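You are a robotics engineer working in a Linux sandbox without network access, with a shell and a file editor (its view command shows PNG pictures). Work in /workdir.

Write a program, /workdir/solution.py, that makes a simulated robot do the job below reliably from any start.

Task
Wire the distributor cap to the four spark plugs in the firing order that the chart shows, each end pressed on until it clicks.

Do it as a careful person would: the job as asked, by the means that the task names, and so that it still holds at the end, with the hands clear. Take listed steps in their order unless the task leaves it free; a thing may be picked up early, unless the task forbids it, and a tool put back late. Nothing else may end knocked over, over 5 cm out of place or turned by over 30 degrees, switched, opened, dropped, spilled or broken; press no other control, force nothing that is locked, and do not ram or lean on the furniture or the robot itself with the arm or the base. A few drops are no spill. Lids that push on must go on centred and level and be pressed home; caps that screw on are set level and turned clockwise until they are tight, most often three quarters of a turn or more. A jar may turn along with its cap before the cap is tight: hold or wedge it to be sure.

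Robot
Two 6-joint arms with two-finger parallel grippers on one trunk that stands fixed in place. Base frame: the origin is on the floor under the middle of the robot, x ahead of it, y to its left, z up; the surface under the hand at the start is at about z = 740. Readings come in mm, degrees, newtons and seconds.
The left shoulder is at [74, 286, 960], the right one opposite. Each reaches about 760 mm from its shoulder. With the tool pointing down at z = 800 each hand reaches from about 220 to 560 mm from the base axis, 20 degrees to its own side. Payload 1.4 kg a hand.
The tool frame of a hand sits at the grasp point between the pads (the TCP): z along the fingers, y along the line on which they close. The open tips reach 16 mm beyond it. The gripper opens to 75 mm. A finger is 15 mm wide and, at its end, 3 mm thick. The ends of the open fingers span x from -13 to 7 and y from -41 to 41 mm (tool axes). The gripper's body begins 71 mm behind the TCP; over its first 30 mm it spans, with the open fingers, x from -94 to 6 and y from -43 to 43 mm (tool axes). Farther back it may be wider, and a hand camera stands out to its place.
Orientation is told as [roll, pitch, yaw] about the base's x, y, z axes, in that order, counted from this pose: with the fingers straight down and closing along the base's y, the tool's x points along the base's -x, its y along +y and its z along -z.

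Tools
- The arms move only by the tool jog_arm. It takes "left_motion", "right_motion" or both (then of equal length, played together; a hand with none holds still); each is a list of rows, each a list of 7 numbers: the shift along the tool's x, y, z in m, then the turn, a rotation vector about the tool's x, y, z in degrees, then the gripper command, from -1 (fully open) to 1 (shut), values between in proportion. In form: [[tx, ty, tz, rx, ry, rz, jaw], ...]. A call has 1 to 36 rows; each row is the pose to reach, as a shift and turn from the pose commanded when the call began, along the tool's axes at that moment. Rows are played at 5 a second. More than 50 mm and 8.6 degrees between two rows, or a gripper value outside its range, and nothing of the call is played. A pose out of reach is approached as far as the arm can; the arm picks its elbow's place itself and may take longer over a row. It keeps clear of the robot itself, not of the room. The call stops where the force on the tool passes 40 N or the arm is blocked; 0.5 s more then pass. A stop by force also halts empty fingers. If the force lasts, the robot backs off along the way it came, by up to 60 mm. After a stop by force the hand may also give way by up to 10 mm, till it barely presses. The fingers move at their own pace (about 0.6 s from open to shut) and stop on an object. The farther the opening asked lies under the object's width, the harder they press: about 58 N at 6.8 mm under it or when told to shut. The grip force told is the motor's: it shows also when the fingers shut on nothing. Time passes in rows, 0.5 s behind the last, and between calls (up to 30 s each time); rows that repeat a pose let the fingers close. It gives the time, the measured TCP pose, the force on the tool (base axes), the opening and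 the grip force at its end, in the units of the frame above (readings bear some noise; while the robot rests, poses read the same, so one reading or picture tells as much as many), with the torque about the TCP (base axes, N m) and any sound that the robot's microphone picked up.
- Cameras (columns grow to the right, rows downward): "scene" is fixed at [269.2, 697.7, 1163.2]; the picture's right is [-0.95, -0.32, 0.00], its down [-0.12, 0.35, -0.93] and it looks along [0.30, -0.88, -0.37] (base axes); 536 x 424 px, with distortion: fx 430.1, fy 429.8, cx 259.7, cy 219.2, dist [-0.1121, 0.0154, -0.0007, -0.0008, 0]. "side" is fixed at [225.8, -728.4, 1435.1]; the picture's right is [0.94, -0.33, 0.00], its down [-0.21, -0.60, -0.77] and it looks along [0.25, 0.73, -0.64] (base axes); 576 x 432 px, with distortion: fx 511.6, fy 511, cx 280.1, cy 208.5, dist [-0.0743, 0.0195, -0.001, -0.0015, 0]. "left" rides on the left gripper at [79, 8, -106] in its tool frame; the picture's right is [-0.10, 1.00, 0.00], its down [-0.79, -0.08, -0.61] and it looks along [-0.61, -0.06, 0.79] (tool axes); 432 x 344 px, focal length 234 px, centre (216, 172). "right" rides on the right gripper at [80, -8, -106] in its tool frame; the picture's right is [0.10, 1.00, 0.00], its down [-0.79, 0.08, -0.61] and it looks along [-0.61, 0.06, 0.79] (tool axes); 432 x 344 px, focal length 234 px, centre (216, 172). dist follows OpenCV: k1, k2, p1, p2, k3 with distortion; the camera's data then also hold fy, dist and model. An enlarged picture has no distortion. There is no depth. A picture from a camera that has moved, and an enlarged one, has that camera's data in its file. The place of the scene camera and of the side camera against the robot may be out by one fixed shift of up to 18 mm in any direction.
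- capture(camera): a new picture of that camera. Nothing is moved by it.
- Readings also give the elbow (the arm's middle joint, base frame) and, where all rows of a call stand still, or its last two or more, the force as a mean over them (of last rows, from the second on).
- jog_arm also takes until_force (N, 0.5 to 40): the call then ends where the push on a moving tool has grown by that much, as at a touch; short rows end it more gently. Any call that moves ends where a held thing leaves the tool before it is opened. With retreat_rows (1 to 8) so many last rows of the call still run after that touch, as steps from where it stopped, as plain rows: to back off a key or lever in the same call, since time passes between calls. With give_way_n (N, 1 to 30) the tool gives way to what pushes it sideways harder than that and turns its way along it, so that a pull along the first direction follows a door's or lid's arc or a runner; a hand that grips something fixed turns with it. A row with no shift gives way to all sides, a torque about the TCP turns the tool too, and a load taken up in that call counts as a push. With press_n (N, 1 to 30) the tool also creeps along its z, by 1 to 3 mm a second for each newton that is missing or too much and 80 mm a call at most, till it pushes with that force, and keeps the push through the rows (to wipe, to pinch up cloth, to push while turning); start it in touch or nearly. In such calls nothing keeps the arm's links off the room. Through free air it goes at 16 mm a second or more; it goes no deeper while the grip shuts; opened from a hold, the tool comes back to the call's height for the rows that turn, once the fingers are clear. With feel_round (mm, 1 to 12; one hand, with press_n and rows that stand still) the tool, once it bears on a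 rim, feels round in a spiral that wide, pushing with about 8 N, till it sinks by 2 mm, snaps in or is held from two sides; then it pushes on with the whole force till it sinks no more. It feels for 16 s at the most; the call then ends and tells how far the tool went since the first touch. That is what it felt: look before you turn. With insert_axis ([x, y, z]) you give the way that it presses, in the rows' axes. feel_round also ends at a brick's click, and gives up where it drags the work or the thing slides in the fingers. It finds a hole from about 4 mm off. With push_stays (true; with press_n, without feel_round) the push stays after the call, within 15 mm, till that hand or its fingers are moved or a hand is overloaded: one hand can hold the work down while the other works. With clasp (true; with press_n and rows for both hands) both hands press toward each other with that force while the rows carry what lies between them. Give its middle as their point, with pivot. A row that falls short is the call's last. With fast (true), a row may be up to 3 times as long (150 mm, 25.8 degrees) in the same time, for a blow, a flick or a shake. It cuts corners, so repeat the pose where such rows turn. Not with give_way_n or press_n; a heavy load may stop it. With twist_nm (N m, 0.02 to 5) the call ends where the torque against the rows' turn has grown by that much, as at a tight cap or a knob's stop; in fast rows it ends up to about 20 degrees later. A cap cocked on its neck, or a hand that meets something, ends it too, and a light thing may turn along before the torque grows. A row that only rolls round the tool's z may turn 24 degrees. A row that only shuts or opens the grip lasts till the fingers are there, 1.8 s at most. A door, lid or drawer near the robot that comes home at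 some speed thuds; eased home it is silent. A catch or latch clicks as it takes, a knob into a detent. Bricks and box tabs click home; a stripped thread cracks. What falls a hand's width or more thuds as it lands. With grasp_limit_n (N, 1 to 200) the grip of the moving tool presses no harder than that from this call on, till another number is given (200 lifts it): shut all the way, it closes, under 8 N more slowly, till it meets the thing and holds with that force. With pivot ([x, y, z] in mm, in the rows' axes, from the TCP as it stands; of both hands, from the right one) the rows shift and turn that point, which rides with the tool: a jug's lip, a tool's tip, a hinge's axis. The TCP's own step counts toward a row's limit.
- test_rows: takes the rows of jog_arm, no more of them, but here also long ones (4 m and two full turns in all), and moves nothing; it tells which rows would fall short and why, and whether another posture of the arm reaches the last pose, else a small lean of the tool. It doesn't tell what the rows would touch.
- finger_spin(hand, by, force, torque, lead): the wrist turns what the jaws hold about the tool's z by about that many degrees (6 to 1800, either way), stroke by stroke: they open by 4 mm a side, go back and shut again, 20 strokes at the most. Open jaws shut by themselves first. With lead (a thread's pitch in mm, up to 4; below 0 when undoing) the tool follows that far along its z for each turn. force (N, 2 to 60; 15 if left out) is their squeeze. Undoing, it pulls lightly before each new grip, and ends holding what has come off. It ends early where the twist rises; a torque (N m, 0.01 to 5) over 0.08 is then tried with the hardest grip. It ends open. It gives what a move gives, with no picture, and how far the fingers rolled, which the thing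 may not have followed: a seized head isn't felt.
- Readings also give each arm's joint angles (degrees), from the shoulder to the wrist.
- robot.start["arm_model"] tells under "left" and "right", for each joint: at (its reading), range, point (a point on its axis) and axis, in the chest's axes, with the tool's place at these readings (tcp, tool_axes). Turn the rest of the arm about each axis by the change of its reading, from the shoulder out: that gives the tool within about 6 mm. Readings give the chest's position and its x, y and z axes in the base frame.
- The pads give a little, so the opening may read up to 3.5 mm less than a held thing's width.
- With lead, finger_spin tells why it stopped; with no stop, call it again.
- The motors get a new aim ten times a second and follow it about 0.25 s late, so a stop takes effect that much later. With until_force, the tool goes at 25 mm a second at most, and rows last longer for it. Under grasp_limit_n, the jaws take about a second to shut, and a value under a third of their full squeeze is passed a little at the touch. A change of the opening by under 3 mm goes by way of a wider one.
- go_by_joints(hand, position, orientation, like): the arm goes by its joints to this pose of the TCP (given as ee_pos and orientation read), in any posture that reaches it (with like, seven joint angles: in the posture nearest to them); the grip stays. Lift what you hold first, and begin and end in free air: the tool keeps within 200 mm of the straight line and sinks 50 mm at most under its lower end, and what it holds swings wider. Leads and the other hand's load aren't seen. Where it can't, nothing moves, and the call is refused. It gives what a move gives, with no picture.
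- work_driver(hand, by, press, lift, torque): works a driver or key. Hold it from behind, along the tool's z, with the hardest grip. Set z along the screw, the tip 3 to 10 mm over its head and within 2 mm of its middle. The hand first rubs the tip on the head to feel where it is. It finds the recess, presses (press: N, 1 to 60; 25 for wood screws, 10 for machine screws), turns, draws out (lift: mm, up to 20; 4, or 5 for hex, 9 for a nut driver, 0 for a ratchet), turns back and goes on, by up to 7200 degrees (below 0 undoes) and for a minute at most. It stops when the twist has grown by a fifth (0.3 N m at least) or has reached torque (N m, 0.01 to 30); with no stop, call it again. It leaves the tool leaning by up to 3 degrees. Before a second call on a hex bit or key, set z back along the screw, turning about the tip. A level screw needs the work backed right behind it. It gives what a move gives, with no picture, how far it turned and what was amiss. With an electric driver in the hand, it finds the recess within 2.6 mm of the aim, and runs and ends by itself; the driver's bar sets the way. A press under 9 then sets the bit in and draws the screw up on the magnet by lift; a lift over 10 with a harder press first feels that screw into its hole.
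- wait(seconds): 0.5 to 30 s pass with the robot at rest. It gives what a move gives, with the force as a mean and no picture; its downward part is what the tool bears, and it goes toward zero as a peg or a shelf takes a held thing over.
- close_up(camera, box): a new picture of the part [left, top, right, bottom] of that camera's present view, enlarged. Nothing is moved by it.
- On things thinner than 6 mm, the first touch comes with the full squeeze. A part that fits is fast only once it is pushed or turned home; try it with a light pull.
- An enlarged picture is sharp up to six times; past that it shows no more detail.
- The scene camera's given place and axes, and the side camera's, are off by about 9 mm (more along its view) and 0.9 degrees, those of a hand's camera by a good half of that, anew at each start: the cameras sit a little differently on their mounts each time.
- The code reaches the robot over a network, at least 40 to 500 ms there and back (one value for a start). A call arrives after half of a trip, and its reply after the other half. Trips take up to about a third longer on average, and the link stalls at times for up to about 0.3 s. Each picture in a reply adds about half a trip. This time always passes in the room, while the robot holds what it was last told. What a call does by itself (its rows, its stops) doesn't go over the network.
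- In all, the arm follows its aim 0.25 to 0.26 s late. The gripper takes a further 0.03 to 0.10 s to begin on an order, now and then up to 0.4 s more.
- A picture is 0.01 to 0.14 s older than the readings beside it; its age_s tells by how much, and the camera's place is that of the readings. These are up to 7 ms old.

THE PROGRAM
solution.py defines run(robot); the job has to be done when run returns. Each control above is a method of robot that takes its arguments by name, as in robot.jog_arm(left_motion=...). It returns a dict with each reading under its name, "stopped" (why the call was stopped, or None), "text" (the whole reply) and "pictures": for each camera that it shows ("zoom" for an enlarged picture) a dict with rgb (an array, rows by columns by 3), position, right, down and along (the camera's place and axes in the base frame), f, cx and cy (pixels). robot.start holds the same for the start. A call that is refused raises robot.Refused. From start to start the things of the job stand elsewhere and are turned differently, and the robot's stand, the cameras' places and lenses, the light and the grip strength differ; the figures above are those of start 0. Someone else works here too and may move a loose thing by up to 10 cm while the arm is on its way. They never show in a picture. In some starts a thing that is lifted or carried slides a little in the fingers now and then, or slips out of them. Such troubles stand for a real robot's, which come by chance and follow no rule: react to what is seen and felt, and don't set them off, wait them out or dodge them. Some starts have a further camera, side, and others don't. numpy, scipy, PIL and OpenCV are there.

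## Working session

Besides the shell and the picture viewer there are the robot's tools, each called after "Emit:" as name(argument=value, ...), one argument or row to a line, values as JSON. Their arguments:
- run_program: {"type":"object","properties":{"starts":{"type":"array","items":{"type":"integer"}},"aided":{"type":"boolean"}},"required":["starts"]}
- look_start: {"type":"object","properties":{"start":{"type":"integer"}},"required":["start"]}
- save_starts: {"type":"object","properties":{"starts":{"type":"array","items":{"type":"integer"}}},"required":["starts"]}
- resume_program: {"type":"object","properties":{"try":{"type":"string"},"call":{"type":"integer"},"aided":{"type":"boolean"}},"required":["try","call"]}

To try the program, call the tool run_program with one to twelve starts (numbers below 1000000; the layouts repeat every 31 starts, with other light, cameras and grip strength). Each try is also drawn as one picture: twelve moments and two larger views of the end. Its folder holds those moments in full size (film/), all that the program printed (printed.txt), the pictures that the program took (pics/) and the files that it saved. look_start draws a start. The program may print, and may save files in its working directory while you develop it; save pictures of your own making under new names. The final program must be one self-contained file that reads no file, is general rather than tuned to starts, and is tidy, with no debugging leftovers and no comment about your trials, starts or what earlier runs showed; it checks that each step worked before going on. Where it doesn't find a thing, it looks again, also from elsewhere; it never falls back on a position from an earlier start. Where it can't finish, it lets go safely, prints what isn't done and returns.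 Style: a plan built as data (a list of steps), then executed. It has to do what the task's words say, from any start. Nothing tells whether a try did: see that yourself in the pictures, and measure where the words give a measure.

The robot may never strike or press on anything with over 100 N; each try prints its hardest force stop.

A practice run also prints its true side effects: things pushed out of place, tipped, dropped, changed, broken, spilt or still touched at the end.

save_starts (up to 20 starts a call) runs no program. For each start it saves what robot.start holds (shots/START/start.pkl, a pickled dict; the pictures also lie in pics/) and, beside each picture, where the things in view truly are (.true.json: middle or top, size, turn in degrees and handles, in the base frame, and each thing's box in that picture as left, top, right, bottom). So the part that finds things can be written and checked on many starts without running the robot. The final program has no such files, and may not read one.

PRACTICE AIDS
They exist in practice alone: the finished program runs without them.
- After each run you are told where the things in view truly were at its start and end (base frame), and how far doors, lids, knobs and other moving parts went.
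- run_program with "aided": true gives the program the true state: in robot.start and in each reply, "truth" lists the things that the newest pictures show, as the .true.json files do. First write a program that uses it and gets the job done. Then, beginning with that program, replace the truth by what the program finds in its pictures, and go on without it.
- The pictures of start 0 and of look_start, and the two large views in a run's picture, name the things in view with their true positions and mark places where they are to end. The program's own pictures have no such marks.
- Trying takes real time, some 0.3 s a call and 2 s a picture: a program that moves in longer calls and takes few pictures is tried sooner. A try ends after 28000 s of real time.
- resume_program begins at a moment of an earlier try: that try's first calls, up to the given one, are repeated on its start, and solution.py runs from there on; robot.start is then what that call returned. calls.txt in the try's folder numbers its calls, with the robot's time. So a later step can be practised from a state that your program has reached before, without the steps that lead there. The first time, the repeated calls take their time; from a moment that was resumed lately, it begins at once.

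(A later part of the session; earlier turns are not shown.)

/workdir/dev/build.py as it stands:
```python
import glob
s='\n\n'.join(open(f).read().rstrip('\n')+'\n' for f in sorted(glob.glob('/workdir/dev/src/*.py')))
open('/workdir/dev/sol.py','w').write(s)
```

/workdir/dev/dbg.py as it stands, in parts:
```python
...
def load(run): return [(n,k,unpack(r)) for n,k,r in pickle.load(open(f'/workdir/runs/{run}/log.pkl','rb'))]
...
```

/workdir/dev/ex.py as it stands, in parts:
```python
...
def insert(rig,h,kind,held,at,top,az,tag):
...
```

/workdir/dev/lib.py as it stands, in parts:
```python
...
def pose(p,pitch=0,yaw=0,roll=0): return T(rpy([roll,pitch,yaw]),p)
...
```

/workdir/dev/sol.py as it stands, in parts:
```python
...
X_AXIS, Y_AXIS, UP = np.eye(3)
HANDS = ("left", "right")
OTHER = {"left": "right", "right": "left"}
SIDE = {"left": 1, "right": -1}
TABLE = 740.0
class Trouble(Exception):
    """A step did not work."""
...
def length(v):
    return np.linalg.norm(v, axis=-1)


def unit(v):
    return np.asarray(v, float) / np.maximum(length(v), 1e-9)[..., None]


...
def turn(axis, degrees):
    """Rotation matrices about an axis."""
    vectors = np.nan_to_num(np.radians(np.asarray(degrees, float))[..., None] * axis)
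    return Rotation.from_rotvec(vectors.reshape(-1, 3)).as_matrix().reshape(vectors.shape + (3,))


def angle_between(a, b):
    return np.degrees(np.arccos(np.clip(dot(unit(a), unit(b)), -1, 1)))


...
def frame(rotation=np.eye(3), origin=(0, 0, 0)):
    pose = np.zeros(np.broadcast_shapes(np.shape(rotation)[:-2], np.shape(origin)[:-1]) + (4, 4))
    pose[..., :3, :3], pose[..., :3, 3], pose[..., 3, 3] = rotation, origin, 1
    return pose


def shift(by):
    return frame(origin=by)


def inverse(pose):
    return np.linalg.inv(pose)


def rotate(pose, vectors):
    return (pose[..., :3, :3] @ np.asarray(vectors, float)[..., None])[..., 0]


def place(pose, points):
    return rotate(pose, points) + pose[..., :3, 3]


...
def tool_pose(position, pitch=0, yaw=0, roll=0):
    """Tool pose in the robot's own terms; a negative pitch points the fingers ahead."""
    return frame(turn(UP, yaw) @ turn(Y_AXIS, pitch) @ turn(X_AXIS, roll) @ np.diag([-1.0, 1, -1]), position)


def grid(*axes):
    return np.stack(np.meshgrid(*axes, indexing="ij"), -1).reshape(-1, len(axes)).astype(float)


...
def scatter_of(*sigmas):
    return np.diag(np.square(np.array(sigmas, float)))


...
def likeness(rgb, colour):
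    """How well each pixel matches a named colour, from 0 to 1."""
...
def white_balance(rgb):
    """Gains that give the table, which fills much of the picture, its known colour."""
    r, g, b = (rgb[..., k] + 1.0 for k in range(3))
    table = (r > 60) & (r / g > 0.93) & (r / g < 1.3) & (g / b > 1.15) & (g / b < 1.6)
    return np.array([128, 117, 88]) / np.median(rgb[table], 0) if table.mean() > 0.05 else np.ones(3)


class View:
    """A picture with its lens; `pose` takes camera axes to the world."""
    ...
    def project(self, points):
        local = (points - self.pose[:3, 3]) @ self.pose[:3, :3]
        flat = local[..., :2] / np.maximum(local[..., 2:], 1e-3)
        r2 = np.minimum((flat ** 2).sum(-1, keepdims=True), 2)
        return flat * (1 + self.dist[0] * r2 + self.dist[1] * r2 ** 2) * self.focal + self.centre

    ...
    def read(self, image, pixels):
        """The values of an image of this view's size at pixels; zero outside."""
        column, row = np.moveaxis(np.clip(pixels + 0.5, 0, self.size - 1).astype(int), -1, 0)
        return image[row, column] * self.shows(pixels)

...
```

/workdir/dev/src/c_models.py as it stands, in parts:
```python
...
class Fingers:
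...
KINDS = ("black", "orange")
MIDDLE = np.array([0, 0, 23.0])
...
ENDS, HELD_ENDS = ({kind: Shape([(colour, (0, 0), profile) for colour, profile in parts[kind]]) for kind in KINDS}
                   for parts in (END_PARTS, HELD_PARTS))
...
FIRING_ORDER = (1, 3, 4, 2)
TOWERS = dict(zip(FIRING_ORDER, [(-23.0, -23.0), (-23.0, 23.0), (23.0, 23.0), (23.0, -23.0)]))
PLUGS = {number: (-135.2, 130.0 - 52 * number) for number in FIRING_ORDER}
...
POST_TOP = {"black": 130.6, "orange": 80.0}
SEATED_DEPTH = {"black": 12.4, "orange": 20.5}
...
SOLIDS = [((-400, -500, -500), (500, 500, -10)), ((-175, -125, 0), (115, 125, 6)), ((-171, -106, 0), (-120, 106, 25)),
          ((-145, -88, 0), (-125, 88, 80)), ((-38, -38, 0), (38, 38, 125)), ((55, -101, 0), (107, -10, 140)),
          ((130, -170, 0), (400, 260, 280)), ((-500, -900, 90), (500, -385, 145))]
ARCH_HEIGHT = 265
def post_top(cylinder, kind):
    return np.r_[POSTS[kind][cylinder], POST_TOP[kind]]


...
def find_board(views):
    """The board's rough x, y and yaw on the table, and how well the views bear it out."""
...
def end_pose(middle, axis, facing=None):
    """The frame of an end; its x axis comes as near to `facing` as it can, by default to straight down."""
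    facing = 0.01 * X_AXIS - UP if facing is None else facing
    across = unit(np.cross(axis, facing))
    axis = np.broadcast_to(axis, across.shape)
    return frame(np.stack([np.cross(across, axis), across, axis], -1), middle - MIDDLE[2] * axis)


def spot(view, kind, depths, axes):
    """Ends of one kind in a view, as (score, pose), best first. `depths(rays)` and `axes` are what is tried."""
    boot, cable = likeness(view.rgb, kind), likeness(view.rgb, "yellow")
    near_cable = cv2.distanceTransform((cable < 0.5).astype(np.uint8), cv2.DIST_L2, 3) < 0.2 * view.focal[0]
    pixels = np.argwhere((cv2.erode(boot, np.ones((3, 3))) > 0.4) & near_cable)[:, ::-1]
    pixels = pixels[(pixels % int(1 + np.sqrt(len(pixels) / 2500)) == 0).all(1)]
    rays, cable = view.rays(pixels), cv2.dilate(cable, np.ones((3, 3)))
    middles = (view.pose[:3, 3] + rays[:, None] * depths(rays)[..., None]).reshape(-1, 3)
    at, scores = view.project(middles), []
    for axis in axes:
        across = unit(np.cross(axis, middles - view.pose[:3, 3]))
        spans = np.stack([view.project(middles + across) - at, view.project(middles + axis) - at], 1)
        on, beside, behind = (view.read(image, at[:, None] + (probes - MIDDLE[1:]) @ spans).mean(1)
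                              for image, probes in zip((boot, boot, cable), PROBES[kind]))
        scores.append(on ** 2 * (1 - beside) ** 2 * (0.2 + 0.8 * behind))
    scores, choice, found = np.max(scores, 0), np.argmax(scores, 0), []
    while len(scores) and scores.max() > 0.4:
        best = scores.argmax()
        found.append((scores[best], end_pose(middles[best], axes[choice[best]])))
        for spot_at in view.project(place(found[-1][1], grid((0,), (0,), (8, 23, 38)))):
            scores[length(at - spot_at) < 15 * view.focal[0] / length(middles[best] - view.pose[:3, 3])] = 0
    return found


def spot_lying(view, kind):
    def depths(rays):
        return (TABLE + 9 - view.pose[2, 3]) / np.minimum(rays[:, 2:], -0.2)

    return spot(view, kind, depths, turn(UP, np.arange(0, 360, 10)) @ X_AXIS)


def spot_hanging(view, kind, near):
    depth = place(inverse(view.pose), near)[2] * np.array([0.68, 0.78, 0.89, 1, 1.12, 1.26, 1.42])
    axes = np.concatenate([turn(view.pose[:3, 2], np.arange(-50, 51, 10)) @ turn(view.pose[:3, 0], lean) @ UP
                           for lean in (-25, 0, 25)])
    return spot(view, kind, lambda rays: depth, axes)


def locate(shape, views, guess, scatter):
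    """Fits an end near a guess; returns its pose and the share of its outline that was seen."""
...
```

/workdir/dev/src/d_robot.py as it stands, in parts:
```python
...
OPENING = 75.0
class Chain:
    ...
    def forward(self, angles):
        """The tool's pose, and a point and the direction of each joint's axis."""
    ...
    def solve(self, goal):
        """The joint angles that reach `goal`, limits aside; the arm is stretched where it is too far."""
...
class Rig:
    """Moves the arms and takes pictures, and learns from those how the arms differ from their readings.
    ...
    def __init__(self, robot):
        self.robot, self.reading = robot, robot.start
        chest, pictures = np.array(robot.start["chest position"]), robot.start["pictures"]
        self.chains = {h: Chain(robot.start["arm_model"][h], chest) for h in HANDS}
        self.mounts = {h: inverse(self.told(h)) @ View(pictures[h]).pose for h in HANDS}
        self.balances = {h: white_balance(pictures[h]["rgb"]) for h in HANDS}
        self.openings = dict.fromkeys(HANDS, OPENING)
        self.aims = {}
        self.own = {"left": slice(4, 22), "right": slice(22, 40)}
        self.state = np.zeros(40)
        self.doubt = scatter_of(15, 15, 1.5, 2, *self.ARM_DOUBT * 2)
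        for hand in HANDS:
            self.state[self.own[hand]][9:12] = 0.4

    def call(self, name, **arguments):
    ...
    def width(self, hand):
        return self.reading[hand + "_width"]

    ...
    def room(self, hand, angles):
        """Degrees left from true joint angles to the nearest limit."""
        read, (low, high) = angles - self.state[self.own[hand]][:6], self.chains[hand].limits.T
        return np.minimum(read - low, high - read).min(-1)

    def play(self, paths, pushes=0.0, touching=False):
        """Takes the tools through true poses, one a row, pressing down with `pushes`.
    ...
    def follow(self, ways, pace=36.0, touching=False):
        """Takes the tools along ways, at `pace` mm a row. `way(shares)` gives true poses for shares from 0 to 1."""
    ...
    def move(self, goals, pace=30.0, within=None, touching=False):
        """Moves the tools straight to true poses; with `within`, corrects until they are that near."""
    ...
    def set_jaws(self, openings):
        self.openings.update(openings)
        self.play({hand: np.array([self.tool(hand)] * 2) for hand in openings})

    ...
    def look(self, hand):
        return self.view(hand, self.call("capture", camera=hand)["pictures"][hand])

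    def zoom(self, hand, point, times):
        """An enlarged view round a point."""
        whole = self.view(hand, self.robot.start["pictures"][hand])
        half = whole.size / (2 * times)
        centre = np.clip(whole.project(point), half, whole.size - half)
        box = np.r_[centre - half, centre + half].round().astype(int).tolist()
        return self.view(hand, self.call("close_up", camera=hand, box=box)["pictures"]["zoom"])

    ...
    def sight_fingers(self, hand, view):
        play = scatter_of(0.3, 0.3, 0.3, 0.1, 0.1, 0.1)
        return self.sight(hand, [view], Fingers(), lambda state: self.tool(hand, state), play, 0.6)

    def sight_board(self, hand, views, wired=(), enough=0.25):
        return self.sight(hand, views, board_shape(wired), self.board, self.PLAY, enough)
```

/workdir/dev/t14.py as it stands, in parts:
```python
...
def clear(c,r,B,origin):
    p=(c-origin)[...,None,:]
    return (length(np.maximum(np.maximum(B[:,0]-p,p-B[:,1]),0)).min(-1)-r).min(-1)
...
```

View /workdir/view/a.png

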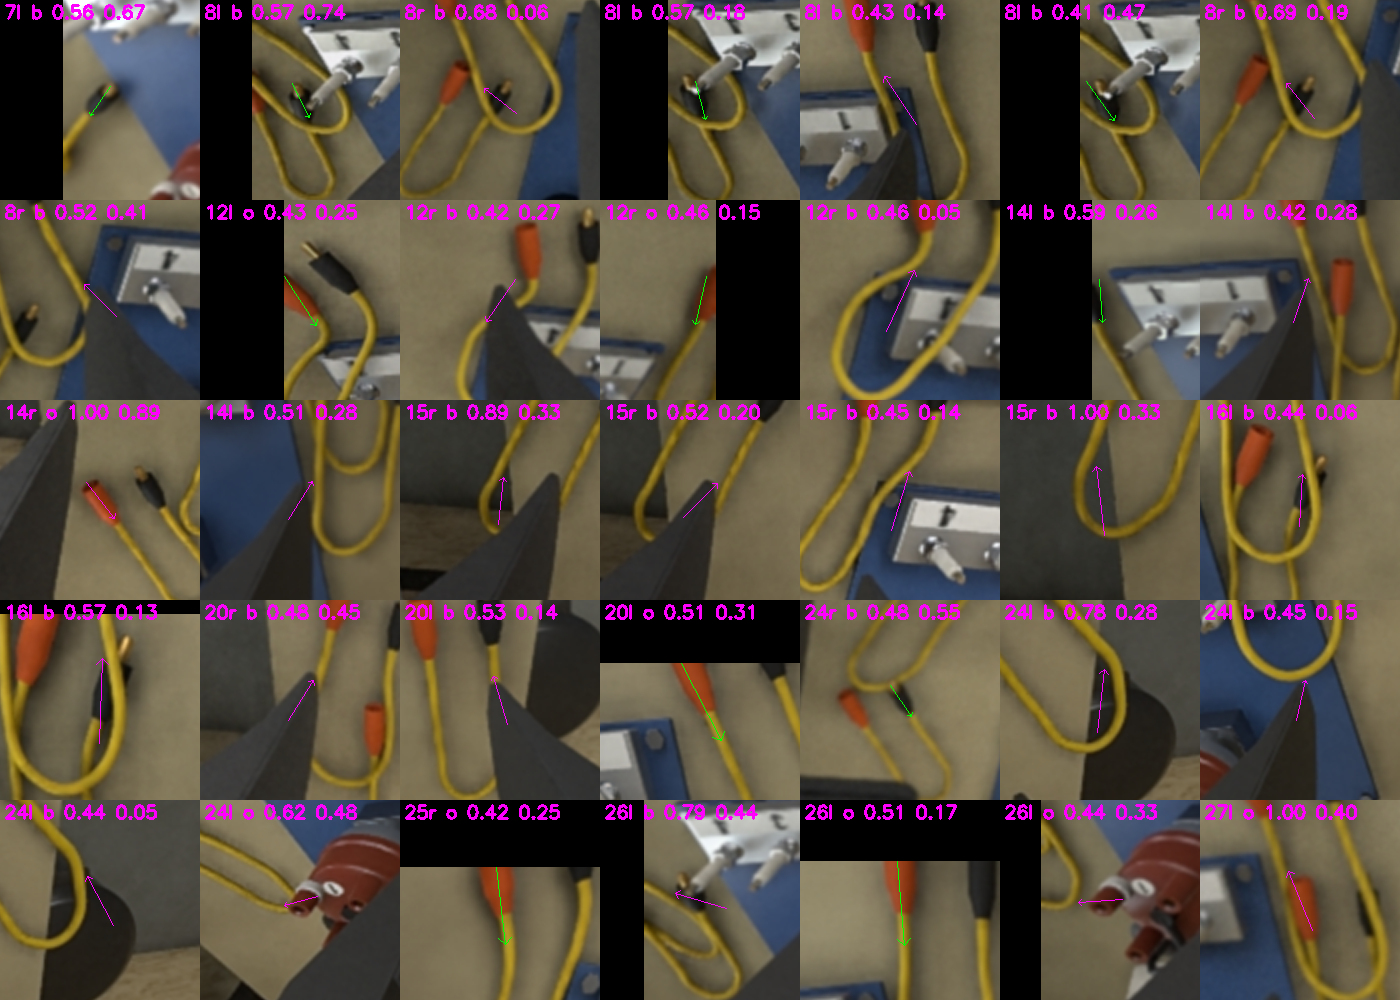

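```bash
cd /workdir; cat > dev/src/e_plan.py <<'E'
# ---------------------------------------------------------------- finding room to move

# `end` is the pose of a held end in the tool's frame, `beside` the way from it to the lead's other end.
Hold = namedtuple("Hold", "kind end beside")
# For tilts of a held end: how far ahead and how far down the other end hangs, and its own tilt and turn.
HANG = np.array([[0, 2, 25, 8, 0], [18, 30, 35, 14, 6], [38, 54, 65, 20, 14], [64, 65, 115, 28, 25], [91, 70, 167, 36, 42]])
LONGEST_SPAN = 220
TRUNK = ((-400, -450, 0), (140, 450, 1020))


def grip(slant, height=MIDDLE[2]):
    """The tool's pose in an end's frame: the fingers come along its x, `slant` degrees off its length."""
    c, s = np.cos(np.radians(slant)), np.sin(np.radians(slant))
    return frame(np.array([[-c, 0, s], [0, 1, 0], [-s, 0, -c]]), (0, 0, height))


def back(distance):
    return shift((0, 0, -distance))


def centred(end):
    """An end's pose in the tool's frame once the fingers have shut on it."""
    return end_pose(place(end, MIDDLE) * [1, 0, 1], unit(end[:3, 2] * [1, 0, 1]), UP)


def hanging_end(tool, hold):
    """The middle and the axis of the free end of a lead that hangs from a tool."""
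    held = tool @ hold.end
    tilt, ahead, beside = angle_between(held[..., :3, 2], UP), unit(held[..., :3, 2] * [1, 1, 0]), rotate(tool, hold.beside)
    far, low, lean, swing = (np.interp(tilt, HANG[:, 0], column)[..., None] for column in HANG.T[1:])
    toward = unit(ahead - np.tan(np.radians(swing)) * unit(beside * [1, 1, 0]))
    return place(held, MIDDLE) + beside + far * ahead - low * UP, unit(UP + np.tan(np.radians(lean)) * toward)


def grip_in_air(middle, axis, bearing):
    return end_pose(middle, axis, turn(UP, bearing) @ X_AXIS) @ grip(64, 21)


def minimise(cost, mean, spread, rounds=9, count=160):
    """Random search that narrows down on the lowest cost; `cost` takes many trials at once."""
    chance, best = np.random.default_rng(0), np.array(mean, float)
    for _ in range(rounds):
        trials = np.vstack([best, mean + spread * chance.standard_normal((count, len(best)))])
        costs = cost(trials)
        elite = trials[np.argsort(costs)[:count // 8]]
        best, mean, spread = elite[0], elite.mean(0), 0.3 * np.asarray(spread) + 0.7 * elite.std(0)
    return best, costs.min()


def distance_to(boxes, points):
    """Distance from points to the nearest of some boxes; below zero inside one."""
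    boxes, points = np.array(boxes, float), points[..., None, :]
    out = np.maximum(boxes[:, 0] - points, points - boxes[:, 1])
    return (length(np.maximum(out, 0)) + np.minimum(out.max(-1), 0)).min(-1)


class Mover:
    """Knows what the hands hold and what stands on the board, and finds ways and places that keep clear."""

    def __init__(self, rig):
        self.rig, self.holds, self.wired = rig, {}, []

    def solids(self):
        arches = [np.array([TOWERS[cylinder], PLUGS[cylinder]]) for cylinder in self.wired]
        return SOLIDS + [((*a.min(0) - 10, 0), (*a.max(0) + 10, ARCH_HEIGHT)) for a in arches]

    def balls(self, hand, angles):
        """The tool's pose, and centres and radii of balls that fill the hand, its load and (last) the forearm."""
        tool, joints, _ = self.rig.chains[hand].forward(angles)
        half = 9 if hand in self.holds else self.rig.openings[hand] / 2
        own = np.array([(x, side * (half + y), z, r) for side in (1, -1) for x, y, z, r in (
            (-3, 2, 8, 8), (-6, 2, -12, 12), (-13, 2, -34, 17), (-14, 2, -58, 20), (-46, 2, -58, 18))]
            + [(x, y, -88, 23) for x in (-72, -16) for y in (-22, 22)]
            + [(-44, 0, -125, 38), (-44, 0, -166, 42), (79, 8 * SIDE[hand], -106, 18), (40, 0, -112, 14)])
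        parts = [(place(tool, ball[:3]), ball[3]) for ball in own]
        if hand in self.holds:
            parts += [(place(tool @ self.holds[hand].end, (0, 0, z)), 10) for z in (6, 50)]
            if OTHER[hand] not in self.holds:
                parts.append((hanging_end(tool, self.holds[hand])[0], 28))
        parts += [(joints[..., 3, :] + share * (joints[..., 2, :] - joints[..., 3, :]), 45) for share in (0, 0.33, 0.66, 1)]
        return tool, np.stack([centre for centre, _ in parts], -2), np.array([radius for _, radius in parts])

    def margins(self, postures, meeting=False):
        """How well postures of the two arms keep clear, in several respects; from 1 on, all is well."""
        found, bodies = [], []
        for hand, angles in postures.items():
            tool, centres, radii = self.balls(hand, angles)
            on_board = place(inverse(self.rig.board()), centres)
            found += [self.rig.room(hand, angles) / 10, (distance_to(self.solids(), on_board) - radii).min(-1) / 25,
                      (distance_to([TRUNK], centres) - radii)[..., :-4].min(-1) / 15]
            keep = np.arange(len(radii)) != (len(radii) - 5 if meeting and hand in self.holds else -1)
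            bodies.append((tool[..., :3, 3], centres[..., keep, :], radii[keep]))
        if len(bodies) == 2:
            (at, centres, radii), (other_at, other_centres, other_radii) = bodies
            gaps = length(centres[..., None, :] - other_centres[..., None, :, :]) - radii[:, None] - other_radii
            found.append(gaps.min((-1, -2)) / 25)
            if len(self.holds) == 2:
                found.append(1 + (LONGEST_SPAN - length(at - other_at)) / 20)
        return np.stack(np.broadcast_arrays(*found), -1)

    def posture(self, hand, tool):
        """The joint angles for a tool pose, and by how many mm they fall short of it."""
        chain = self.rig.chains[hand]
        angles = chain.solve(tool)
        return angles, length((chain.forward(angles)[0] - tool)[..., :3, 3])

    def leeway(self, hand, tool):
        """Degrees to the nearest joint limit at a tool pose; below zero where it is out of reach."""
        angles, short = self.posture(hand, tool)
        return self.rig.room(hand, angles) - short

    def travel(self, goals, pace=36.0):
        """Takes tools to poses by their joints, swerving as far as is needed to keep clear."""
        starts = {hand: self.rig.angles(hand) for hand in HANDS}
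        ends = {**starts, **{hand: self.posture(hand, goal)[0] for hand, goal in goals.items()}}
        wanted = np.minimum(np.minimum(self.margins(starts), self.margins(ends)), 1)

        def postures(swerves, shares):
            shares, by = shares[:, None], dict(zip(goals, np.split(swerves, len(goals), -1)))
            return {hand: starts[hand] + shares * (ends[hand] - starts[hand]) + 4 * shares * (1 - shares) * by[hand][..., None, :]
                    if hand in goals else starts[hand] for hand in HANDS}

        def cost(swerves):
            lack = np.maximum(wanted - self.margins(postures(swerves, np.linspace(0, 1, 12)[1:-1])), 0)
            return (lack ** 2).sum((-1, -2)) + (swerves ** 2).sum(-1) / 60 ** 2

        swerve = np.zeros(6 * len(goals))
        if cost(swerve) > 0.05:
            swerve, _ = minimise(cost, swerve, 15, count=100)

        def way(hand):
            return lambda shares: self.rig.chains[hand].forward(postures(swerve, shares)[hand])[0]

        self.rig.follow({hand: way(hand) for hand in goals}, pace)

    def meeting(self, holder, near=None):
        """Where to hold a lead so that the other hand can take its hanging end, and that hand's bearing.

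        A meeting is the held end's x, y and z over the board, its tilt, the holder's bearing and the taker's.
        """
        taker, hold = OTHER[holder], self.holds[holder]
        usual = np.array([-195, 270, 280, 38, -65, 35] if holder == "left" else [-195, 60, 280, 38, 65, -75], float)

        def poses(meetings):
            axes = turn(UP, meetings[..., 4]) @ turn(Y_AXIS, meetings[..., 3])
            tool = frame(axes, place(self.rig.board(), meetings[..., :3])) @ shift(-MIDDLE) @ inverse(hold.end)
            return tool, grip_in_air(*hanging_end(tool, hold), meetings[..., 5])

        def cost(meetings):
            tool, taking = poses(meetings)
            held, held_short = self.posture(holder, tool)
            taken, taken_short = self.posture(taker, np.array([taking, taking @ back(50), taking @ back(110)]))
            lack = np.maximum(1.2 - self.margins({holder: held, taker: taken}, meeting=True), 0)
            habit = ((meetings - usual) / (150, 600, 250, 40, 400, 400)) ** 2
            stay = 0 if near is None else (((meetings - near) / (100, 100, 100, 10, 60, 100)) ** 2).sum(-1)
            return (lack ** 2).sum((0, -1)) + held_short + taken_short.sum(0) + habit.sum(-1) + stay

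        spread = np.array([40, 70, 35, 10, 25, 25.0])
        best, _ = minimise(cost, usual, spread, 12) if near is None else minimise(cost, near, spread / 3)
        return (best, *poses(best))
E
cat > dev/src/f_job.py <<'E'
# ---------------------------------------------------------------- the job

# Which hand sets each end of a cylinder's lead, and from which bearing its fingers come.
STANCES = {1: {"black": ("right", 68), "orange": ("left", -25)},
           3: {"black": ("left", -68), "orange": ("right", 20)},
           4: {"black": ("left", -85), "orange": ("right", 20)},
           2: {"black": ("right", 85), "orange": ("left", -25)}}
# Where a left hand looks at the board from: a place in the board's frame, pitch and yaw.
OUTLOOKS = [((-210, 130, 230), -10, -15), ((-170, 110, 190), -5, -45), ((-170, 70, 200), -45, -35)]
# Where a left hand looks for leads from, round by round: x, y from the cap, z and pitch.
SURVEYS = [[(260, 240, 980, 5), (400, 240, 980, 5)], [(250, 170, 1030, 10), (480, 260, 980, -10), (320, 320, 980, 5)]]
CARRY_HEIGHT = 280
HELD_WIDTHS = (12, 19.5)


class Job:
    """The steps of the job. Each checks its result and raises Trouble if it is amiss; each can be repeated."""

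    def __init__(self, robot):
        self.rig = Rig(robot)
        self.mover = Mover(self.rig)
        self.holds, self.wired = self.mover.holds, self.mover.wired
        self.boards = {}            # the board's pose as each hand saw it last
        self.entered, self.seated = set(), set()
        self.failures = []          # where ends lay that could not be picked up

    def rest(self, hands=HANDS):
        self.mover.travel({hand: tool_pose((290, 300 * SIDE[hand], 1010)) for hand in hands})

    def find_the_board(self, cylinder=None):
        """Finds the board roughly by the fixed cameras, then exactly by each hand, which also calibrates it."""
        rig, pictures = self.rig, self.rig.robot.start["pictures"]
        fixed = [rig.call("capture", camera=name)["pictures"][name] for name in pictures if name not in HANDS]
        (x, y, yaw), _ = find_board([View(picture, balance=white_balance(picture["rgb"])) for picture in fixed])
        rig.forget(x, y, yaw)
        for hand in HANDS:
            rig.sight_fingers(hand, rig.look(hand))
        self.rest()
        for hand in HANDS[::-1]:
            seen = 0
            for at, pitch, yaw in OUTLOOKS:
                outlook = rig.board() @ tool_pose(np.multiply(at, (1, SIDE[hand], 1)), pitch, SIDE[hand] * yaw)
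                if self.mover.leeway(hand, outlook) > 1:
                    self.mover.travel({hand: outlook})
                    seen += rig.sight_board(hand, [rig.look(hand)]) is not None
            self.rest([hand])
            if not seen:
                raise Trouble(f"the {hand} hand did not see the board")

    # ---- picking a lead up

    def survey(self, places):
        """The ends that lie about, as (kind, pose, how plainly it is seen)."""
        found = []
        for x, y, z, pitch in places:
            goals = {hand: tool_pose((x, self.rig.board()[1, 3] + SIDE[hand] * y, z), pitch) for hand in HANDS}
            goals = {hand: goal for hand, goal in goals.items() if self.mover.leeway(hand, goal) > 0}
            if goals:
                self.mover.travel(goals)
            for hand in goals:
                view = self.rig.look(hand)
                found += [(kind, *end) for kind in KINDS for end in self.lying_ends(view, kind)]
        return found

    def lying_ends(self, view, kind):
        posts = [place(self.rig.board(), post_top(cylinder, kind) + 10 * UP) for cylinder in self.wired]
        fits = [locate(ENDS[kind], [view], end, scatter_of(4, 4, 4, 6, 6, 0.01)) for end in spot_lying(view, kind)]
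        return [(end, support) for end, support in fits if support > 0.5 and all(
            angle_between(place(end, MIDDLE) - view.pose[:3, 3], post - view.pose[:3, 3]) > 6 for post in posts)]

    def grip_on_table(self, hand, end):
        """The best way for a hand to grip a lying end, as its cost and the tool's pose in the end's frame."""
        end = end_pose(place(end, MIDDLE), end[:3, 2])
        slants = np.array([62, 70, 78, 90, 105, 118])
        grips = np.array([grip(slant) @ frame(turn(UP, spin)) for spin in (0, 180) for slant in slants])
        costs = np.r_[slants - 62, slants + 20] / 10.0
        for rise in (0, 60):
            tools = shift(rise * UP) @ end @ grips
            _, centres, radii = self.mover.balls(hand, self.mover.posture(hand, tools)[0])
            gaps = distance_to(self.mover.solids()[2:], place(inverse(self.rig.board()), centres)) - radii
            costs += np.maximum(3 - self.mover.leeway(hand, tools), 0) * 3 + np.maximum(-gaps.min(-1), 0) / 2
        return costs.min(), grips[costs.argmin()]

    def choose_end(self, cylinder):
        """The hand and the end to lift: plainly seen, easy to grip, and of a lead that lies near this plug."""
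        plug = place(self.rig.board(), post_top(cylinder, "orange"))
        options = []
        for places in SURVEYS:
            for kind, end, support in self.survey(places):
                hand = STANCES[cylinder][kind][0]
                tried = sum(length(place(end, MIDDLE) - at) < 25 for at in self.failures)
                cost = self.grip_on_table(hand, end)[0] + length((place(end, (0, 0, 130)) - plug)[:2]) / 50
                options.append((cost + 20 * max(0.7 - support, 0) + 4 * tried, hand, kind, end))
            if any(option[0] < 15 for option in options):
                break
        if not any(option[0] < 40 for option in options):
            raise Trouble("no loose lead was found within reach")
        return min(options, key=lambda option: option[0])[1:]

    def pick_up(self, cylinder):
        if self.holds:
            return
        rig = self.rig
        hand, kind, end = self.choose_end(cylinder)
        self.failures.append(place(end, MIDDLE))
        rig.openings[hand] = OPENING
        above = shift(110 * UP) @ end_pose(place(end, MIDDLE), end[:3, 2]) @ self.grip_on_table(hand, end)[1]
        self.mover.travel({hand: above, OTHER[hand]: tool_pose((290, -300 * SIDE[hand], 1010))})
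        view = rig.look(hand)
        ends = [seen for seen, _ in self.lying_ends(view, kind) if length((seen - end)[:3, 3]) < 40]
        if not ends:
            raise Trouble(f"the {kind} end is no longer where it was seen")
        end = min(ends, key=lambda seen: length((seen - end)[:3, 3]))
        left, right = room_beside(view, end_pose(place(end, MIDDLE), end[:3, 2]))
        rig.openings[hand] = left + right
        hold = shift((-5.5, (left - right) / 2, 0)) @ self.grip_on_table(hand, end)[1]
        rig.move({hand: shift(35 * UP) @ end_pose(place(end, MIDDLE), end[:3, 2]) @ hold}, within=3)
        end = self.look_closely(hand, kind, end, scatter_of(5, 5, 5, 5, 5, 0.01))
        tool = end_pose(place(end, MIDDLE), end[:3, 2]) @ hold
        rig.move({hand: shift(10 * UP) @ tool}, within=1.5)
        rig.move({hand: tool}, pace=8, touching=True)
        self.shut_on(hand, kind, end, np.cross(end[:3, 2], UP) * (41 if kind == "black" else -41))
        self.failures.pop()
        self.lift(hand)

    def look_closely(self, hand, kind, end, scatter):
        views = [self.rig.look(hand), self.rig.zoom(hand, place(end, MIDDLE), 2.5)]
        end, support = locate(ENDS[kind], views, end, scatter)
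        if support < 0.4:
            raise Trouble(f"the {kind} end is not seen well from close by")
        return end

    def shut_on(self, hand, kind, end, beside):
        to_tool = inverse(self.rig.tool(hand))
        self.rig.set_jaws({hand: 0})
        self.holds[hand] = Hold(kind, centred(to_tool @ end), rotate(to_tool, beside))
        self.check_holds()

    def check_holds(self):
        for hand, hold in self.holds.items():
            if not HELD_WIDTHS[0] < self.rig.width(hand) < HELD_WIDTHS[1]:
                raise Trouble(f"the {hand} hand does not hold the {hold.kind} end")

    def lift(self, hand):
        """Lifts a lying end and tips it up, so that the lead leaves the table without being dragged."""
        rig, held = self.rig, self.holds[hand].end
        end = rig.tool(hand) @ held
        ahead = unit(end[:3, 2] * [1, 1, 0])
        rig.move({hand: shift(70 * UP + 15 * ahead) @ rig.tool(hand)}, pace=20)
        tools = np.array([frame(turn(np.cross(ahead, UP), tip) @ end[:3, :3], end[:3, 3] + 230 * UP + far * ahead) @ inverse(held)
                          for tip in (45, 30, 15, 0) for far in (70, 35, 0)])
        rig.move({hand: tools[np.minimum(self.mover.leeway(hand, tools), 5).argmax()]}, pace=25)
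        self.check_holds()

    def share(self, cylinder):
        """The free hand takes the hanging end; a hand whose grip is unfit for the board takes its end anew."""
        for _ in range(3):
            if len(self.holds) == 1:
                self.take_hanging_end(*self.holds)
            awkward = [hand for hand, hold in self.holds.items() if not handy(hold)]
            if not awkward:
                return
            self.open_and_leave(awkward[:1])
        raise Trouble("the lead was not gripped well")

    def take_hanging_end(self, holder):
        rig, taker = self.rig, OTHER[holder]
        kind = next(kind for kind in KINDS if kind != self.holds[holder].kind)
        rig.openings[taker] = 55
        meeting = None
        for _ in range(3):
            before = meeting
            meeting, holding, taking = self.mover.meeting(holder, meeting)
            if before is not None and length(meeting[:5] - before[:5]) < 15:
                break
            self.mover.travel({holder: holding, taker: taking @ back(110)}, pace=30)
            self.check_holds()
            hold, view = self.holds[holder], rig.look(taker)
            expected, held = hanging_end(rig.tool(holder), hold)[0], place(rig.tool(holder) @ hold.end, MIDDLE)
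            fits = [locate(ENDS[kind], [view], end, scatter_of(6, 6, 6, 8, 8, 0.01))
                    for end in spot_hanging(view, kind, expected) if 20 < length(place(end, MIDDLE) - held) < 170]
            end, support = max(fits, key=lambda found: found[1], default=(None, 0))
            if support < 0.45:
                raise Trouble(f"the hanging {kind} end was not seen")
            beside = hold.beside + rotate(inverse(rig.tool(holder)), place(end, MIDDLE) - expected)
            self.holds[holder] = hold._replace(beside=beside)
        for distance in (75, 40):
            rig.move({taker: grip_in_air(place(end, MIDDLE), end[:3, 2], meeting[5]) @ back(distance)}, pace=20)
            end = self.look_closely(taker, kind, end, scatter_of(6, 6, 6, 6, 6, 0.01))
        rig.move({taker: grip_in_air(place(end, MIDDLE), end[:3, 2], meeting[5])}, pace=15, within=2)
        self.shut_on(taker, kind, end, 41 * unit(np.cross(np.cross(end[:3, 2], held - place(end, MIDDLE)), end[:3, 2])))

    def open_and_leave(self, hands):
        rig = self.rig
        for hand in hands:
            self.holds.pop(hand, None)
        rig.set_jaws(dict.fromkeys(hands, 34))
        rig.move({hand: rig.tool(hand) @ back(50) for hand in hands}, pace=18)

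    # ---- setting its ends

    def over_post(self, cylinder, kind, gap, aside=(0, 0)):
        """The tool's pose that holds an end upright, `gap` mm over its post and `aside` from it in the end's axes."""
        hand, bearing = STANCES[cylinder][kind]
        board = self.boards.get(hand, self.rig.board())
        return board @ frame(turn(UP, bearing), post_top(cylinder, kind)) @ shift((*aside, gap)) @ inverse(self.holds[hand].end)

    def tip(self, cylinder, kind):
        """Where a held end's tip is, from the top of its post and in the axes of `over_post`."""
        hand = STANCES[cylinder][kind][0]
        held = self.holds[hand].end
        return (inverse(self.over_post(cylinder, kind, 0) @ held) @ self.rig.tool(hand) @ held)[:3, 3]

    def carry(self, cylinder):
        if self.entered:
            return
        self.boards.clear()
        hands = {kind: hand for kind, (hand, _) in STANCES[cylinder].items()}
        self.mover.travel({hands[kind]: self.over_post(cylinder, kind, CARRY_HEIGHT - POST_TOP[kind]) for kind in KINDS}, pace=28)
        self.rig.move({hands[kind]: self.over_post(cylinder, kind, 35) for kind in KINDS}, pace=25)
        self.check_holds()

    def line_up(self, cylinder, kind):
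        """Measures the board and the held end in the same pictures."""
        rig, hand = self.rig, STANCES[cylinder][kind][0]
        hold = self.holds[hand]
        views = [rig.look(hand), rig.zoom(hand, place(rig.tool(hand) @ hold.end, (0, 0, 12)), 2.2)]
        board = rig.sight_board(hand, views, self.wired)
        if board is None:
            raise Trouble("the board was not recognised from close by")
        self.boards[hand] = board
        end, support = locate(HELD_ENDS[kind], views[1:], rig.tool(hand) @ hold.end, scatter_of(2.5, 1, 4, 1, 5, 0.01))
        if support < 0.3:
            raise Trouble(f"the {kind} end is not seen in the {hand} hand")
        self.holds[hand] = hold._replace(end=inverse(rig.tool(hand)) @ end)

    def enter(self, cylinder, kind):
        """Lowers an end until it has sunk onto its post; where it rests on the rim, tries a little aside."""
        rig, hand = self.rig, STANCES[cylinder][kind][0]
        if kind in self.entered:
            return
        rig.move({hand: self.over_post(cylinder, kind, 14)}, pace=15)
        self.line_up(cylinder, kind)
        for aside in ((0, 0), (0, 0), (2.5, 0), (-2.5, 0), (5, 0), (-5, 0)):
            rig.move({hand: self.over_post(cylinder, kind, 5, aside)}, pace=6)
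            self.line_up(cylinder, kind)
            gaps, pushes = np.array([(3, 0), (2, 0), (1, 0), (0, 0.5), (-2, 1), (-4, 2), (-5, 3), (-6, 4), (-6, 4), (-6, 4)]).T
            rig.play({hand: np.array([self.over_post(cylinder, kind, gap, aside) for gap in gaps])}, pushes, touching=True)
            self.check_holds()
            if self.tip(cylinder, kind)[2] < -2.8:
                self.entered.add(kind)
                return
        raise Trouble(f"the {kind} end did not find its post")

    def press(self, cylinder, kind):
        rig, hand = self.rig, STANCES[cylinder][kind][0]
        if kind in self.seated:
            return
        aside = self.tip(cylinder, kind)[:2]
        for force in (17, 22, 27):
            pushes = np.r_[np.linspace(4, force, 5)[1:], force, np.linspace(force, 0, 5)[1:], 0]
            goal = self.over_post(cylinder, kind, -SEATED_DEPTH[kind], aside)
            reply = rig.play({hand: np.array([goal] * len(pushes))}, pushes, touching=True)
            if "snap" in reply.get("heard", ""):
                self.seated.add(kind)
                return
        self.entered.discard(kind)
        raise Trouble(f"the {kind} end did not click")

    def let_go(self, cylinder):
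        self.open_and_leave(HANDS)
        self.wired.append(cylinder)
        self.entered.clear()
        self.seated.clear()
        self.rise(HANDS)

    def rise(self, hands):
        rig = self.rig
        rig.move({hand: shift(np.maximum(TABLE + CARRY_HEIGHT - rig.tool(hand)[2, 3], 0) * UP - 25 * unit(
            rig.tool(hand)[:3, 2] * [1, 1, 0])) @ rig.tool(hand) for hand in hands}, pace=25)

    def finish(self, cylinder=None):
        self.rest()

    def recover(self):
        """After trouble: opens hands that have lost their end and brings all up into free air."""
        rig = self.rig
        lost = [hand for hand in HANDS if rig.openings[hand] == 0 and not HELD_WIDTHS[0] < rig.width(hand) < HELD_WIDTHS[1]]
        for hand in lost:
            self.holds.pop(hand, None)
        if lost:
            rig.set_jaws(dict.fromkeys(lost, 40))
        if self.seated:
            return
        self.entered.clear()
        rig.move({hand: shift(np.maximum(TABLE + 230 - rig.tool(hand)[2, 3], 0) * UP) @ rig.tool(hand) for hand in HANDS}, pace=20)


def handy(hold):
    """Whether an end is held so that it can be set upright on its post."""
    slant, height = angle_between(hold.end[:3, 2], -UP), inverse(hold.end)[2, 3]
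    return hold.end[0, 2] < 0 and 50 < slant < (76 if hold.kind == "orange" else 82) and 14 < height < 36


def make_plan():
    """The job as a list of steps: (action, cylinder, further arguments)."""
    plan = [("find_the_board", None)]
    for cylinder in FIRING_ORDER:
        plan += [("pick_up", cylinder), ("share", cylinder), ("carry", cylinder)]
        plan += [(action, cylinder, kind) for action in ("enter", "press") for kind in KINDS]
        plan += [("let_go", cylinder)]
    return plan + [("finish", None)]


def run(robot):
    job, plan = Job(robot), make_plan()
    at, troubles = 0, 0
    while at < len(plan):
        action, *arguments = plan[at]
        try:
            getattr(job, action)(*arguments)
            at += 1
        except Trouble as trouble:
            print(f"{action} {arguments}: {trouble}")
            troubles += 1
            if troubles > 4:
                return
            job.recover()
            while at and plan[at - 1][1] == plan[at][1]:
                at -= 1
E
python3 - <<'E'
s=open('/workdir/dev/src/c_models.py').read()
s=s.replace('''    """Ends of one kind in a view, as (score, pose), best first. `depths(rays)` and `axes` are what is tried."""''','''    """Rough poses of what looks like ends of one kind in a view. `depths(rays)` and `axes` are what is tried."""''')
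s=s.replace("found.append((scores[best], end_pose(middles[best], axes[choice[best]])))","found.append(end_pose(middles[best], axes[choice[best]]))")
s=s.replace("found[-1][1], grid","found[-1], grid")
s+='''

def room_beside(view, end):
    """How far to its left and right a finger can come down beside a lying end."""
    taken = np.max([likeness(view.rgb, colour) for colour in ("black", "orange", "yellow")], 0)
    offsets, found = np.arange(12, 46), []
    for side in (1, -1):
        probes = place(end, grid((2,), side * offsets, range(10, 40, 5)))
        blocked = view.read(taken, view.project(probes)).reshape(len(offsets), -1).mean(1) > 0.3
        found.append(np.clip((9 + np.r_[offsets[blocked], 60][0]) / 2 - 2, 10.5, 25))
    return found
'''
open('/workdir/dev/src/c_models.py','w').write(s)
s=open('/workdir/dev/src/d_robot.py').read()
s=s.replace('''        self.state = np.zeros(40)
        self.doubt''','''        self.state = self.doubt = None

    def forget(self, x, y, yaw):
        """Begins anew from a rough place of the board."""
        self.state = np.r_[x, y, TABLE, yaw, np.zeros(36)]
        self.doubt''')
open('/workdir/dev/src/d_robot.py','w').write(s)
E
python3 dev/build.py; cat runs/014*/notes.txt | head -50 | cut -c1-250; python3 - <<'E'
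import sys;sys.path.insert(0,'/workdir/dev')
from dbg import *
L=load('014_start0')
for n,k,r in L:
    if r.get('heard'): print({a:b for a,b in r.items() if a not in('pictures','truth')});print(r.get('truth'));break
print([ (n,list(r.get('pictures',{}))) for n,k,r in L[:12]])
E
```

```text
board  right True 0.81 1 [ 4.   1.3 -6.3  1.1  2.4 -0.8]
board  right True 0.7 1 [-2.4 -1.5  0.8 -0.5  0.1  0.1]
board  right True 0.8 2 [-0.1  0.   0.3 -0.1 -0.7 -1.2]
board  left False 0.47 0 [ 1.6  0.7 -2.1 -0.4 -1.3  0.8]
board  left True 0.66 1 [-5.9  5.7  0.2 -0.5  0.2  2.2]
board  left True 0.77 2 [-1.8  0.7 -1.2 -0.1  0.3 -0.5]
[553.8 -61.2 740.3   0.7] [-1.6  0.6  0.4  0.2 -1.6 -0.4 -0.  -0.   0.   0.3  0.4  0.4 -0.5 -2.1 -3.6 -0.1 -0.2  0.1] [ 0.4  0.3  0.2 -1.3  1.6  3.7  0.  -0.  -0.   0.4  0.4  0.4  0.6  4.1 -3.5 -0.5  0.2  0.1]
locate black 0.89 [ 2.4  6.  -3.2 -0.8 -0.2  0. ] [0.7 0.3 0.1 0.4 1.  0. ]
end [302.3 218.1 743.5] 22.790821999492294
down left t 31.2 F [-0.8, 0.9, 3.2] None w 49.9 0.2 stop None tool [304.2 218.2 753.2] [("left joints allow a turn about the tool's z of", [150.0, -90.0])]
[ 0.4 -0.6 -4.5  0.2 -0.3  0.1]
shut left t 32.6 F [0.6, -0.6, 2.0] [0.6, -0.05, 1.34] w 15.6 57.7 stop None tool [304.2 219.  753.2] [("left joints allow a turn about the tool's z of", [150.0, -90.0])]
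up left t 35.4 F [-1.9, -0.5, -2.6] None w 15.6 58.0 stop None tool [301.1 219.4 941. ] [("left joints allow a turn about the tool's z of", [30.0, -80.0])]
28
expected [409.   95.4 942.7]
take posture [43.5 27.  90.1 17.2 75.9  6.9] [40.6 11.1 97.3 26.3 73.8  4.8]
[('bla', [359.0, 148.0, 1035.0], -106.0, 54), ('ora', [409.0, 91.0, 940.0], -85.0, 25)]
locate orange 0.9 [ 4.5 -1.5 -0.7  7.1  3.6  0. ] [2.4 2.2 0.5 4.4 4.9 0. ]
seen [413.   94.4 940.2] [0.48, -0.07, 0.87]
[('bla', [359.0, 148.0, 1035.0], -107.0, 54), ('ora', [409.0, 91.0, 940.0], -85.0, 25)]
locate orange 0.94 [-0.9 -0.9 -0.1  5.2 -5.5  0. ] [0.4 0.3 0.1 1.2 1.5 0. ]
seen [412.2  93.4 940.4] [0.4, -0.17, 0.9]
locate orange 0.91 [-0.7 -0.2 -0.6  0.1 -0.2  0. ] [0.3 0.3 0.  0.3 0.3 0. ]
before shut [19.6  0.8  8.8] [-0.9, 0.0, -0.44]
shut right t 50.4 F [0.6, 0.2, -0.3] [0.57, -0.18, 0.2] w 16.6 58.6 stop None tool [410.7  93.8 937. ] [("right joints allow a turn about the tool's z of", [100.0, -130.0])]
here 45
board True 0.58 3 [ 1.1 -2.1 -2.8  0.1  0.6  0.2] [0.4 0.6 0.4 0.2 0.1 0.1]
held 0.58 [ 0.1 -0.1 -0.6  0.3  0.3 -0. ] [0.7 0.1 0.1 0.2 1.  0. ] [18.7  0.1 20.6] [-0.89, -0.01, -0.46]
miss [-0.2 -4.5 18.3] tilt [-0.007, -0.003, 1.0]
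left [-0.8 -1.9  1.2  0.   0.3 -0.1]
board True 0.64 0 [-0.4  0.3  0.8 -0.1  0.  -0. ] [0.4 0.3 0.3 0.1 0.1 0.1]
held 0.53 [-0.4  0.1 -0.1  0.1  0.1 -0. ] [0.7 0.1 0.1 0.3 1.  0. ] [18.9  0.2 20.3] [-0.89, -0.01, -0.46]
miss [4.8 4.2 1.4] tilt [-0.008, -0.003, 1.0]
left [-3.   0.3 -2.  -0.2 -0.3  0.4]
board True 0.66 1 [-1.  -0.2  1.  -0.1 -0.1  0. ] [0.3 0.3 0.2 0.1 0.1 0.1]
held 0.58 [ 0.   0.   0.   0.1  0.1 -0. ] [0.7 0.1 0.1 0.3 1.  0. ] [18.9  0.3 20.2] [-0.89, -0.01, -0.45]
miss [-0.3  0.7  0.6] tilt [0.011, -0.005, 1.0]
left [-2.4  0.2 -0.3 -0.1 -0.2  0.3]
board True 0.64 0 [-0.5  0.2  0.6 -0.1  0.   0. ] [0.3 0.3 0.2 0.1 0.1 0.1]
held 0.56 [-0.1 -0.  -0.  -0.  -0.   0. ] [0.7 0.1 0.1 0.3 1.  0. ] [19.   0.2 20.1] [-0.89, -0.01, -0.45]
miss [-1.3  0.5  1.6] tilt [0.007, -0.001, 1.0]
at 57
      lag [-0.1  1.4  0.2  1.8  0.3 -0.1] tau [-0.02, 1.25, 1.07, 0.48, 0.08, 0.06]
enter left t 72.0 F [0.7, 0.6, 1.8] [0.72, -0.46, 2.2] w 15.6 57.3 stop None tool [524.8 -29.1 896.3] [("left joints allow a turn about the tool's z of", [90.0, -140.0])]
   tip [-0.5  0.4 -1.2] [-0.3 -0.2  0.1]
      lag [-0.2  1.5  0.7  3.4  0.2 -0.1] tau [-0.41, 1.04, 0.85, 0.4, 0.19, -0.02]
press 3.5 left t 73.3 F [0.4, -1.5, 2.2] [0.04, -0.91, 1.77] w 15.6 58.2 stop None tool [525.9 -30.1 894.9] [("left joints allow a turn about the tool's z of", [90.0, -140.0])]
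   tip [ 0.7 -0.5 -2.6] [-0.5  0.   0.2]
      lag [-0.2  2.   1.1  4.7  0.6 -0. ] tau [-0.31, 2.51, 1.81, 0.8, 0.26, 0.02]
press 5 left t 74.7 F [-0.6, -0.2, 3.0] [-0.12, -0.55, 4.47] w 15.6 58.0 stop None tool [526.1 -29.7 892.6] [("left joints allow a turn about the tool's z of", [90.0, -140.0])]
{'stopped': 'stopped in row 4 (left hand): the arm was blocked; the commanded pose is now the measured one', 'text': "time: 79.4\nleft_ee_pos: [524.8, -42.4, 889.9]\nleft_orientation: [2.8, -64.0, -70.6]\nleft_force: [-0.6, 1.0, 1.2]\nleft_mean force: [-0.35, -0.19, 11.92]\nleft_torque: [0.04, 0.04, -0.03]\nleft_width: 15.6\nleft_gripper_force: 57.6\nleft_joint angles: [28.3, 39.2, 0.0, 93.7, -10.7, 55.5, -21.0]\nleft_elbow: [224.9, 211.0, 1164.9]\nright_ee_pos: [418.6, -90.8, 893.6]\nright_orientation: [-5.9, -63.5, 28.0]\nright_force: [0.8, 0.2, 0.7]\nright_mean force: [0.01, -0.02, 0.53]\nright_torque: [0.0, -0.01, -0.01]\nright_width: 16.6\nright_gripper_force: 57.7\nright_joint angles: [34.7, 6.0, 0.0, 143.9, -32.9, 102.0, 3.1]\nright_elbow: [99.1, -272.9, 1223.1]\nleft joints allow a turn about the tool's z of: [90.0, -140.0]\nchest position: [0.1, -0.1, 960.0]\nchest axes: [[1.0, 0.0, 0.0], [0.0, 1.0, 0.0], [0.0, 0.0, 1.0]]\nheard: snap\nstops so far: 1\nstopped in row 4 (left hand): the arm was blocked; the commanded pose is now the measured one", 'time': 79.4, 'left_ee_pos': [524.8, -42.4, 889.9], 'left_orientation': [2.8, -64.0, -70.6], 'left_force': [-0.6, 1.0, 1.2], 'left_mean force': [-0.35, -0.19, 11.92], 'left_torque': [0.04, 0.04, -0.03], 'left_width': 15.6, 'left_gripper_force': 57.6, 'left_joint angles': [28.3, 39.2, 0.0, 93.7, -10.7, 55.5, -21.0], 'left_elbow': [224.9, 211.0, 1164.9], 'right_ee_pos': [418.6, -90.8, 893.6], 'right_orientation': [-5.9, -63.5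, 28.0], 'right_force': [0.8, 0.2, 0.7], 'right_mean force': [0.01, -0.02, 0.53], 'right_torque': [0.0, -0.01, -0.01], 'right_width': 16.6, 'right_gripper_force': 57.7, 'right_joint angles': [34.7, 6.0, 0.0, 143.9, -32.9, 102.0, 3.1], 'right_elbow': [99.1, -272.9, 1223.1], "left joints allow a turn about the tool's z of": [90.0, -140.0], 'chest position': [0.1, -0.1, 960.0], 'chest axes': [[1.0, 0.0, 0.0], [0.0, 1.0, 0.0], [0.0, 0.0, 1.0]], 'heard': 'snap', 'stops so far': 1, 'stopped in row 4 (left hand)': 'the arm was blocked; the commanded pose is now the measured one'}
[{'name': 'ignition lead', 'centre': [480.0, -71.0, 987.0], 'corners': [[529.0, -42.0, 904.0], [528.0, -41.0, 912.0], [415.0, -91.0, 927.0], [415.0, -91.0, 919.0]], 'top_z': 1053.0}, {'name': 'black lead end', 'centre': [529.0, -42.0, 883.0], 'size': [17.0, 17.0, 47.0], 'yaw': -161.0, 'tilt': 0, 'foot_top_z': [859.0, 906.0]}, {'name': 'orange lead end', 'centre': [416.0, -90.0, 898.0], 'size': [18.0, 18.0, 46.0], 'yaw': -106.0, 'tilt': 1, 'foot_top_z': [874.0, 921.0]}, {'name': 'ignition lead', 'centre': [391.0, 90.0, 745.0], 'corners': [[462.0, 88.0, 743.0], [453.0, 112.0, 744.0], [310.0, 101.0, 749.0], [316.0, 54.0, 749.0]], 'top_z': 749.0}, {'name': 'black lead end', 'centre': [289.0, 99.0, 748.0], 'size': [17.0, 17.0, 47.0], 'yaw': -83.0, 'tilt': 90, 'foot_top_z': [740.0, 757.0]}, {'name': 'orange lead end', 'centre': [295.0, 51.0, 749.0], 'size': [18.0, 18.0, 46.0], 'yaw': -83.0, 'tilt': 90, 'foot_top_z': [740.0, 758.0]}, {'name': 'ignition lead', 'centre': [431.0, -266.0, 745.0], 'corners': [[495.0, -282.0, 744.0], [368.0, -213.0, 749.0], [349.0, -257.0, 749.0], [481.0, -310.0, 744.0]], 'top_z': 749.0}, {'name': 'black lead end', 'centre': [348.0, -205.0, 748.0], 'size': [17.0, 17.0, 47.0], 'yaw':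 -113.0, 'tilt': 90, 'foot_top_z': [740.0, 757.0]}, {'name': 'orange lead end', 'centre': [330.0, -249.0, 749.0], 'size': [18.0, 18.0, 46.0], 'yaw': -113.0, 'tilt': 90, 'foot_top_z': [740.0, 758.0]}, {'name': 'ignition lead', 'centre': [594.0, -353.0, 745.0], 'corners': [[661.0, -359.0, 744.0], [655.0, -329.0, 744.0], [512.0, -345.0, 749.0], [522.0, -393.0, 749.0]], 'top_z': 749.0}, {'name': 'black lead end', 'centre': [491.0, -350.0, 748.0], 'size': [17.0, 17.0, 47.0], 'yaw': -78.0, 'tilt': 90, 'foot_top_z': [740.0, 757.0]}, {'name': 'orange lead end', 'centre': [502.0, -397.0, 749.0], 'size': [18.0, 18.0, 46.0], 'yaw': -78.0, 'tilt': 90, 'foot_top_z': [740.0, 758.0]}, {'name': 'firing order chart', 'centre': [830.0, 24.0, 873.0], 'size': [420.0, 193.0, 265.0], 'yaw': -90.0, 'tilt': 0, 'foot_top_z': [740.0, 1005.0]}]
[('start', ['scene', 'right', 'left', 'side']), ('jog_arm', []), ('jog_arm', []), ('capture', ['right']), ('jog_arm', []), ('capture', ['right']), ('jog_arm', []), ('capture', ['right']), ('jog_arm', []), ('jog_arm', []), ('capture', ['left']), ('jog_arm', [])]
```

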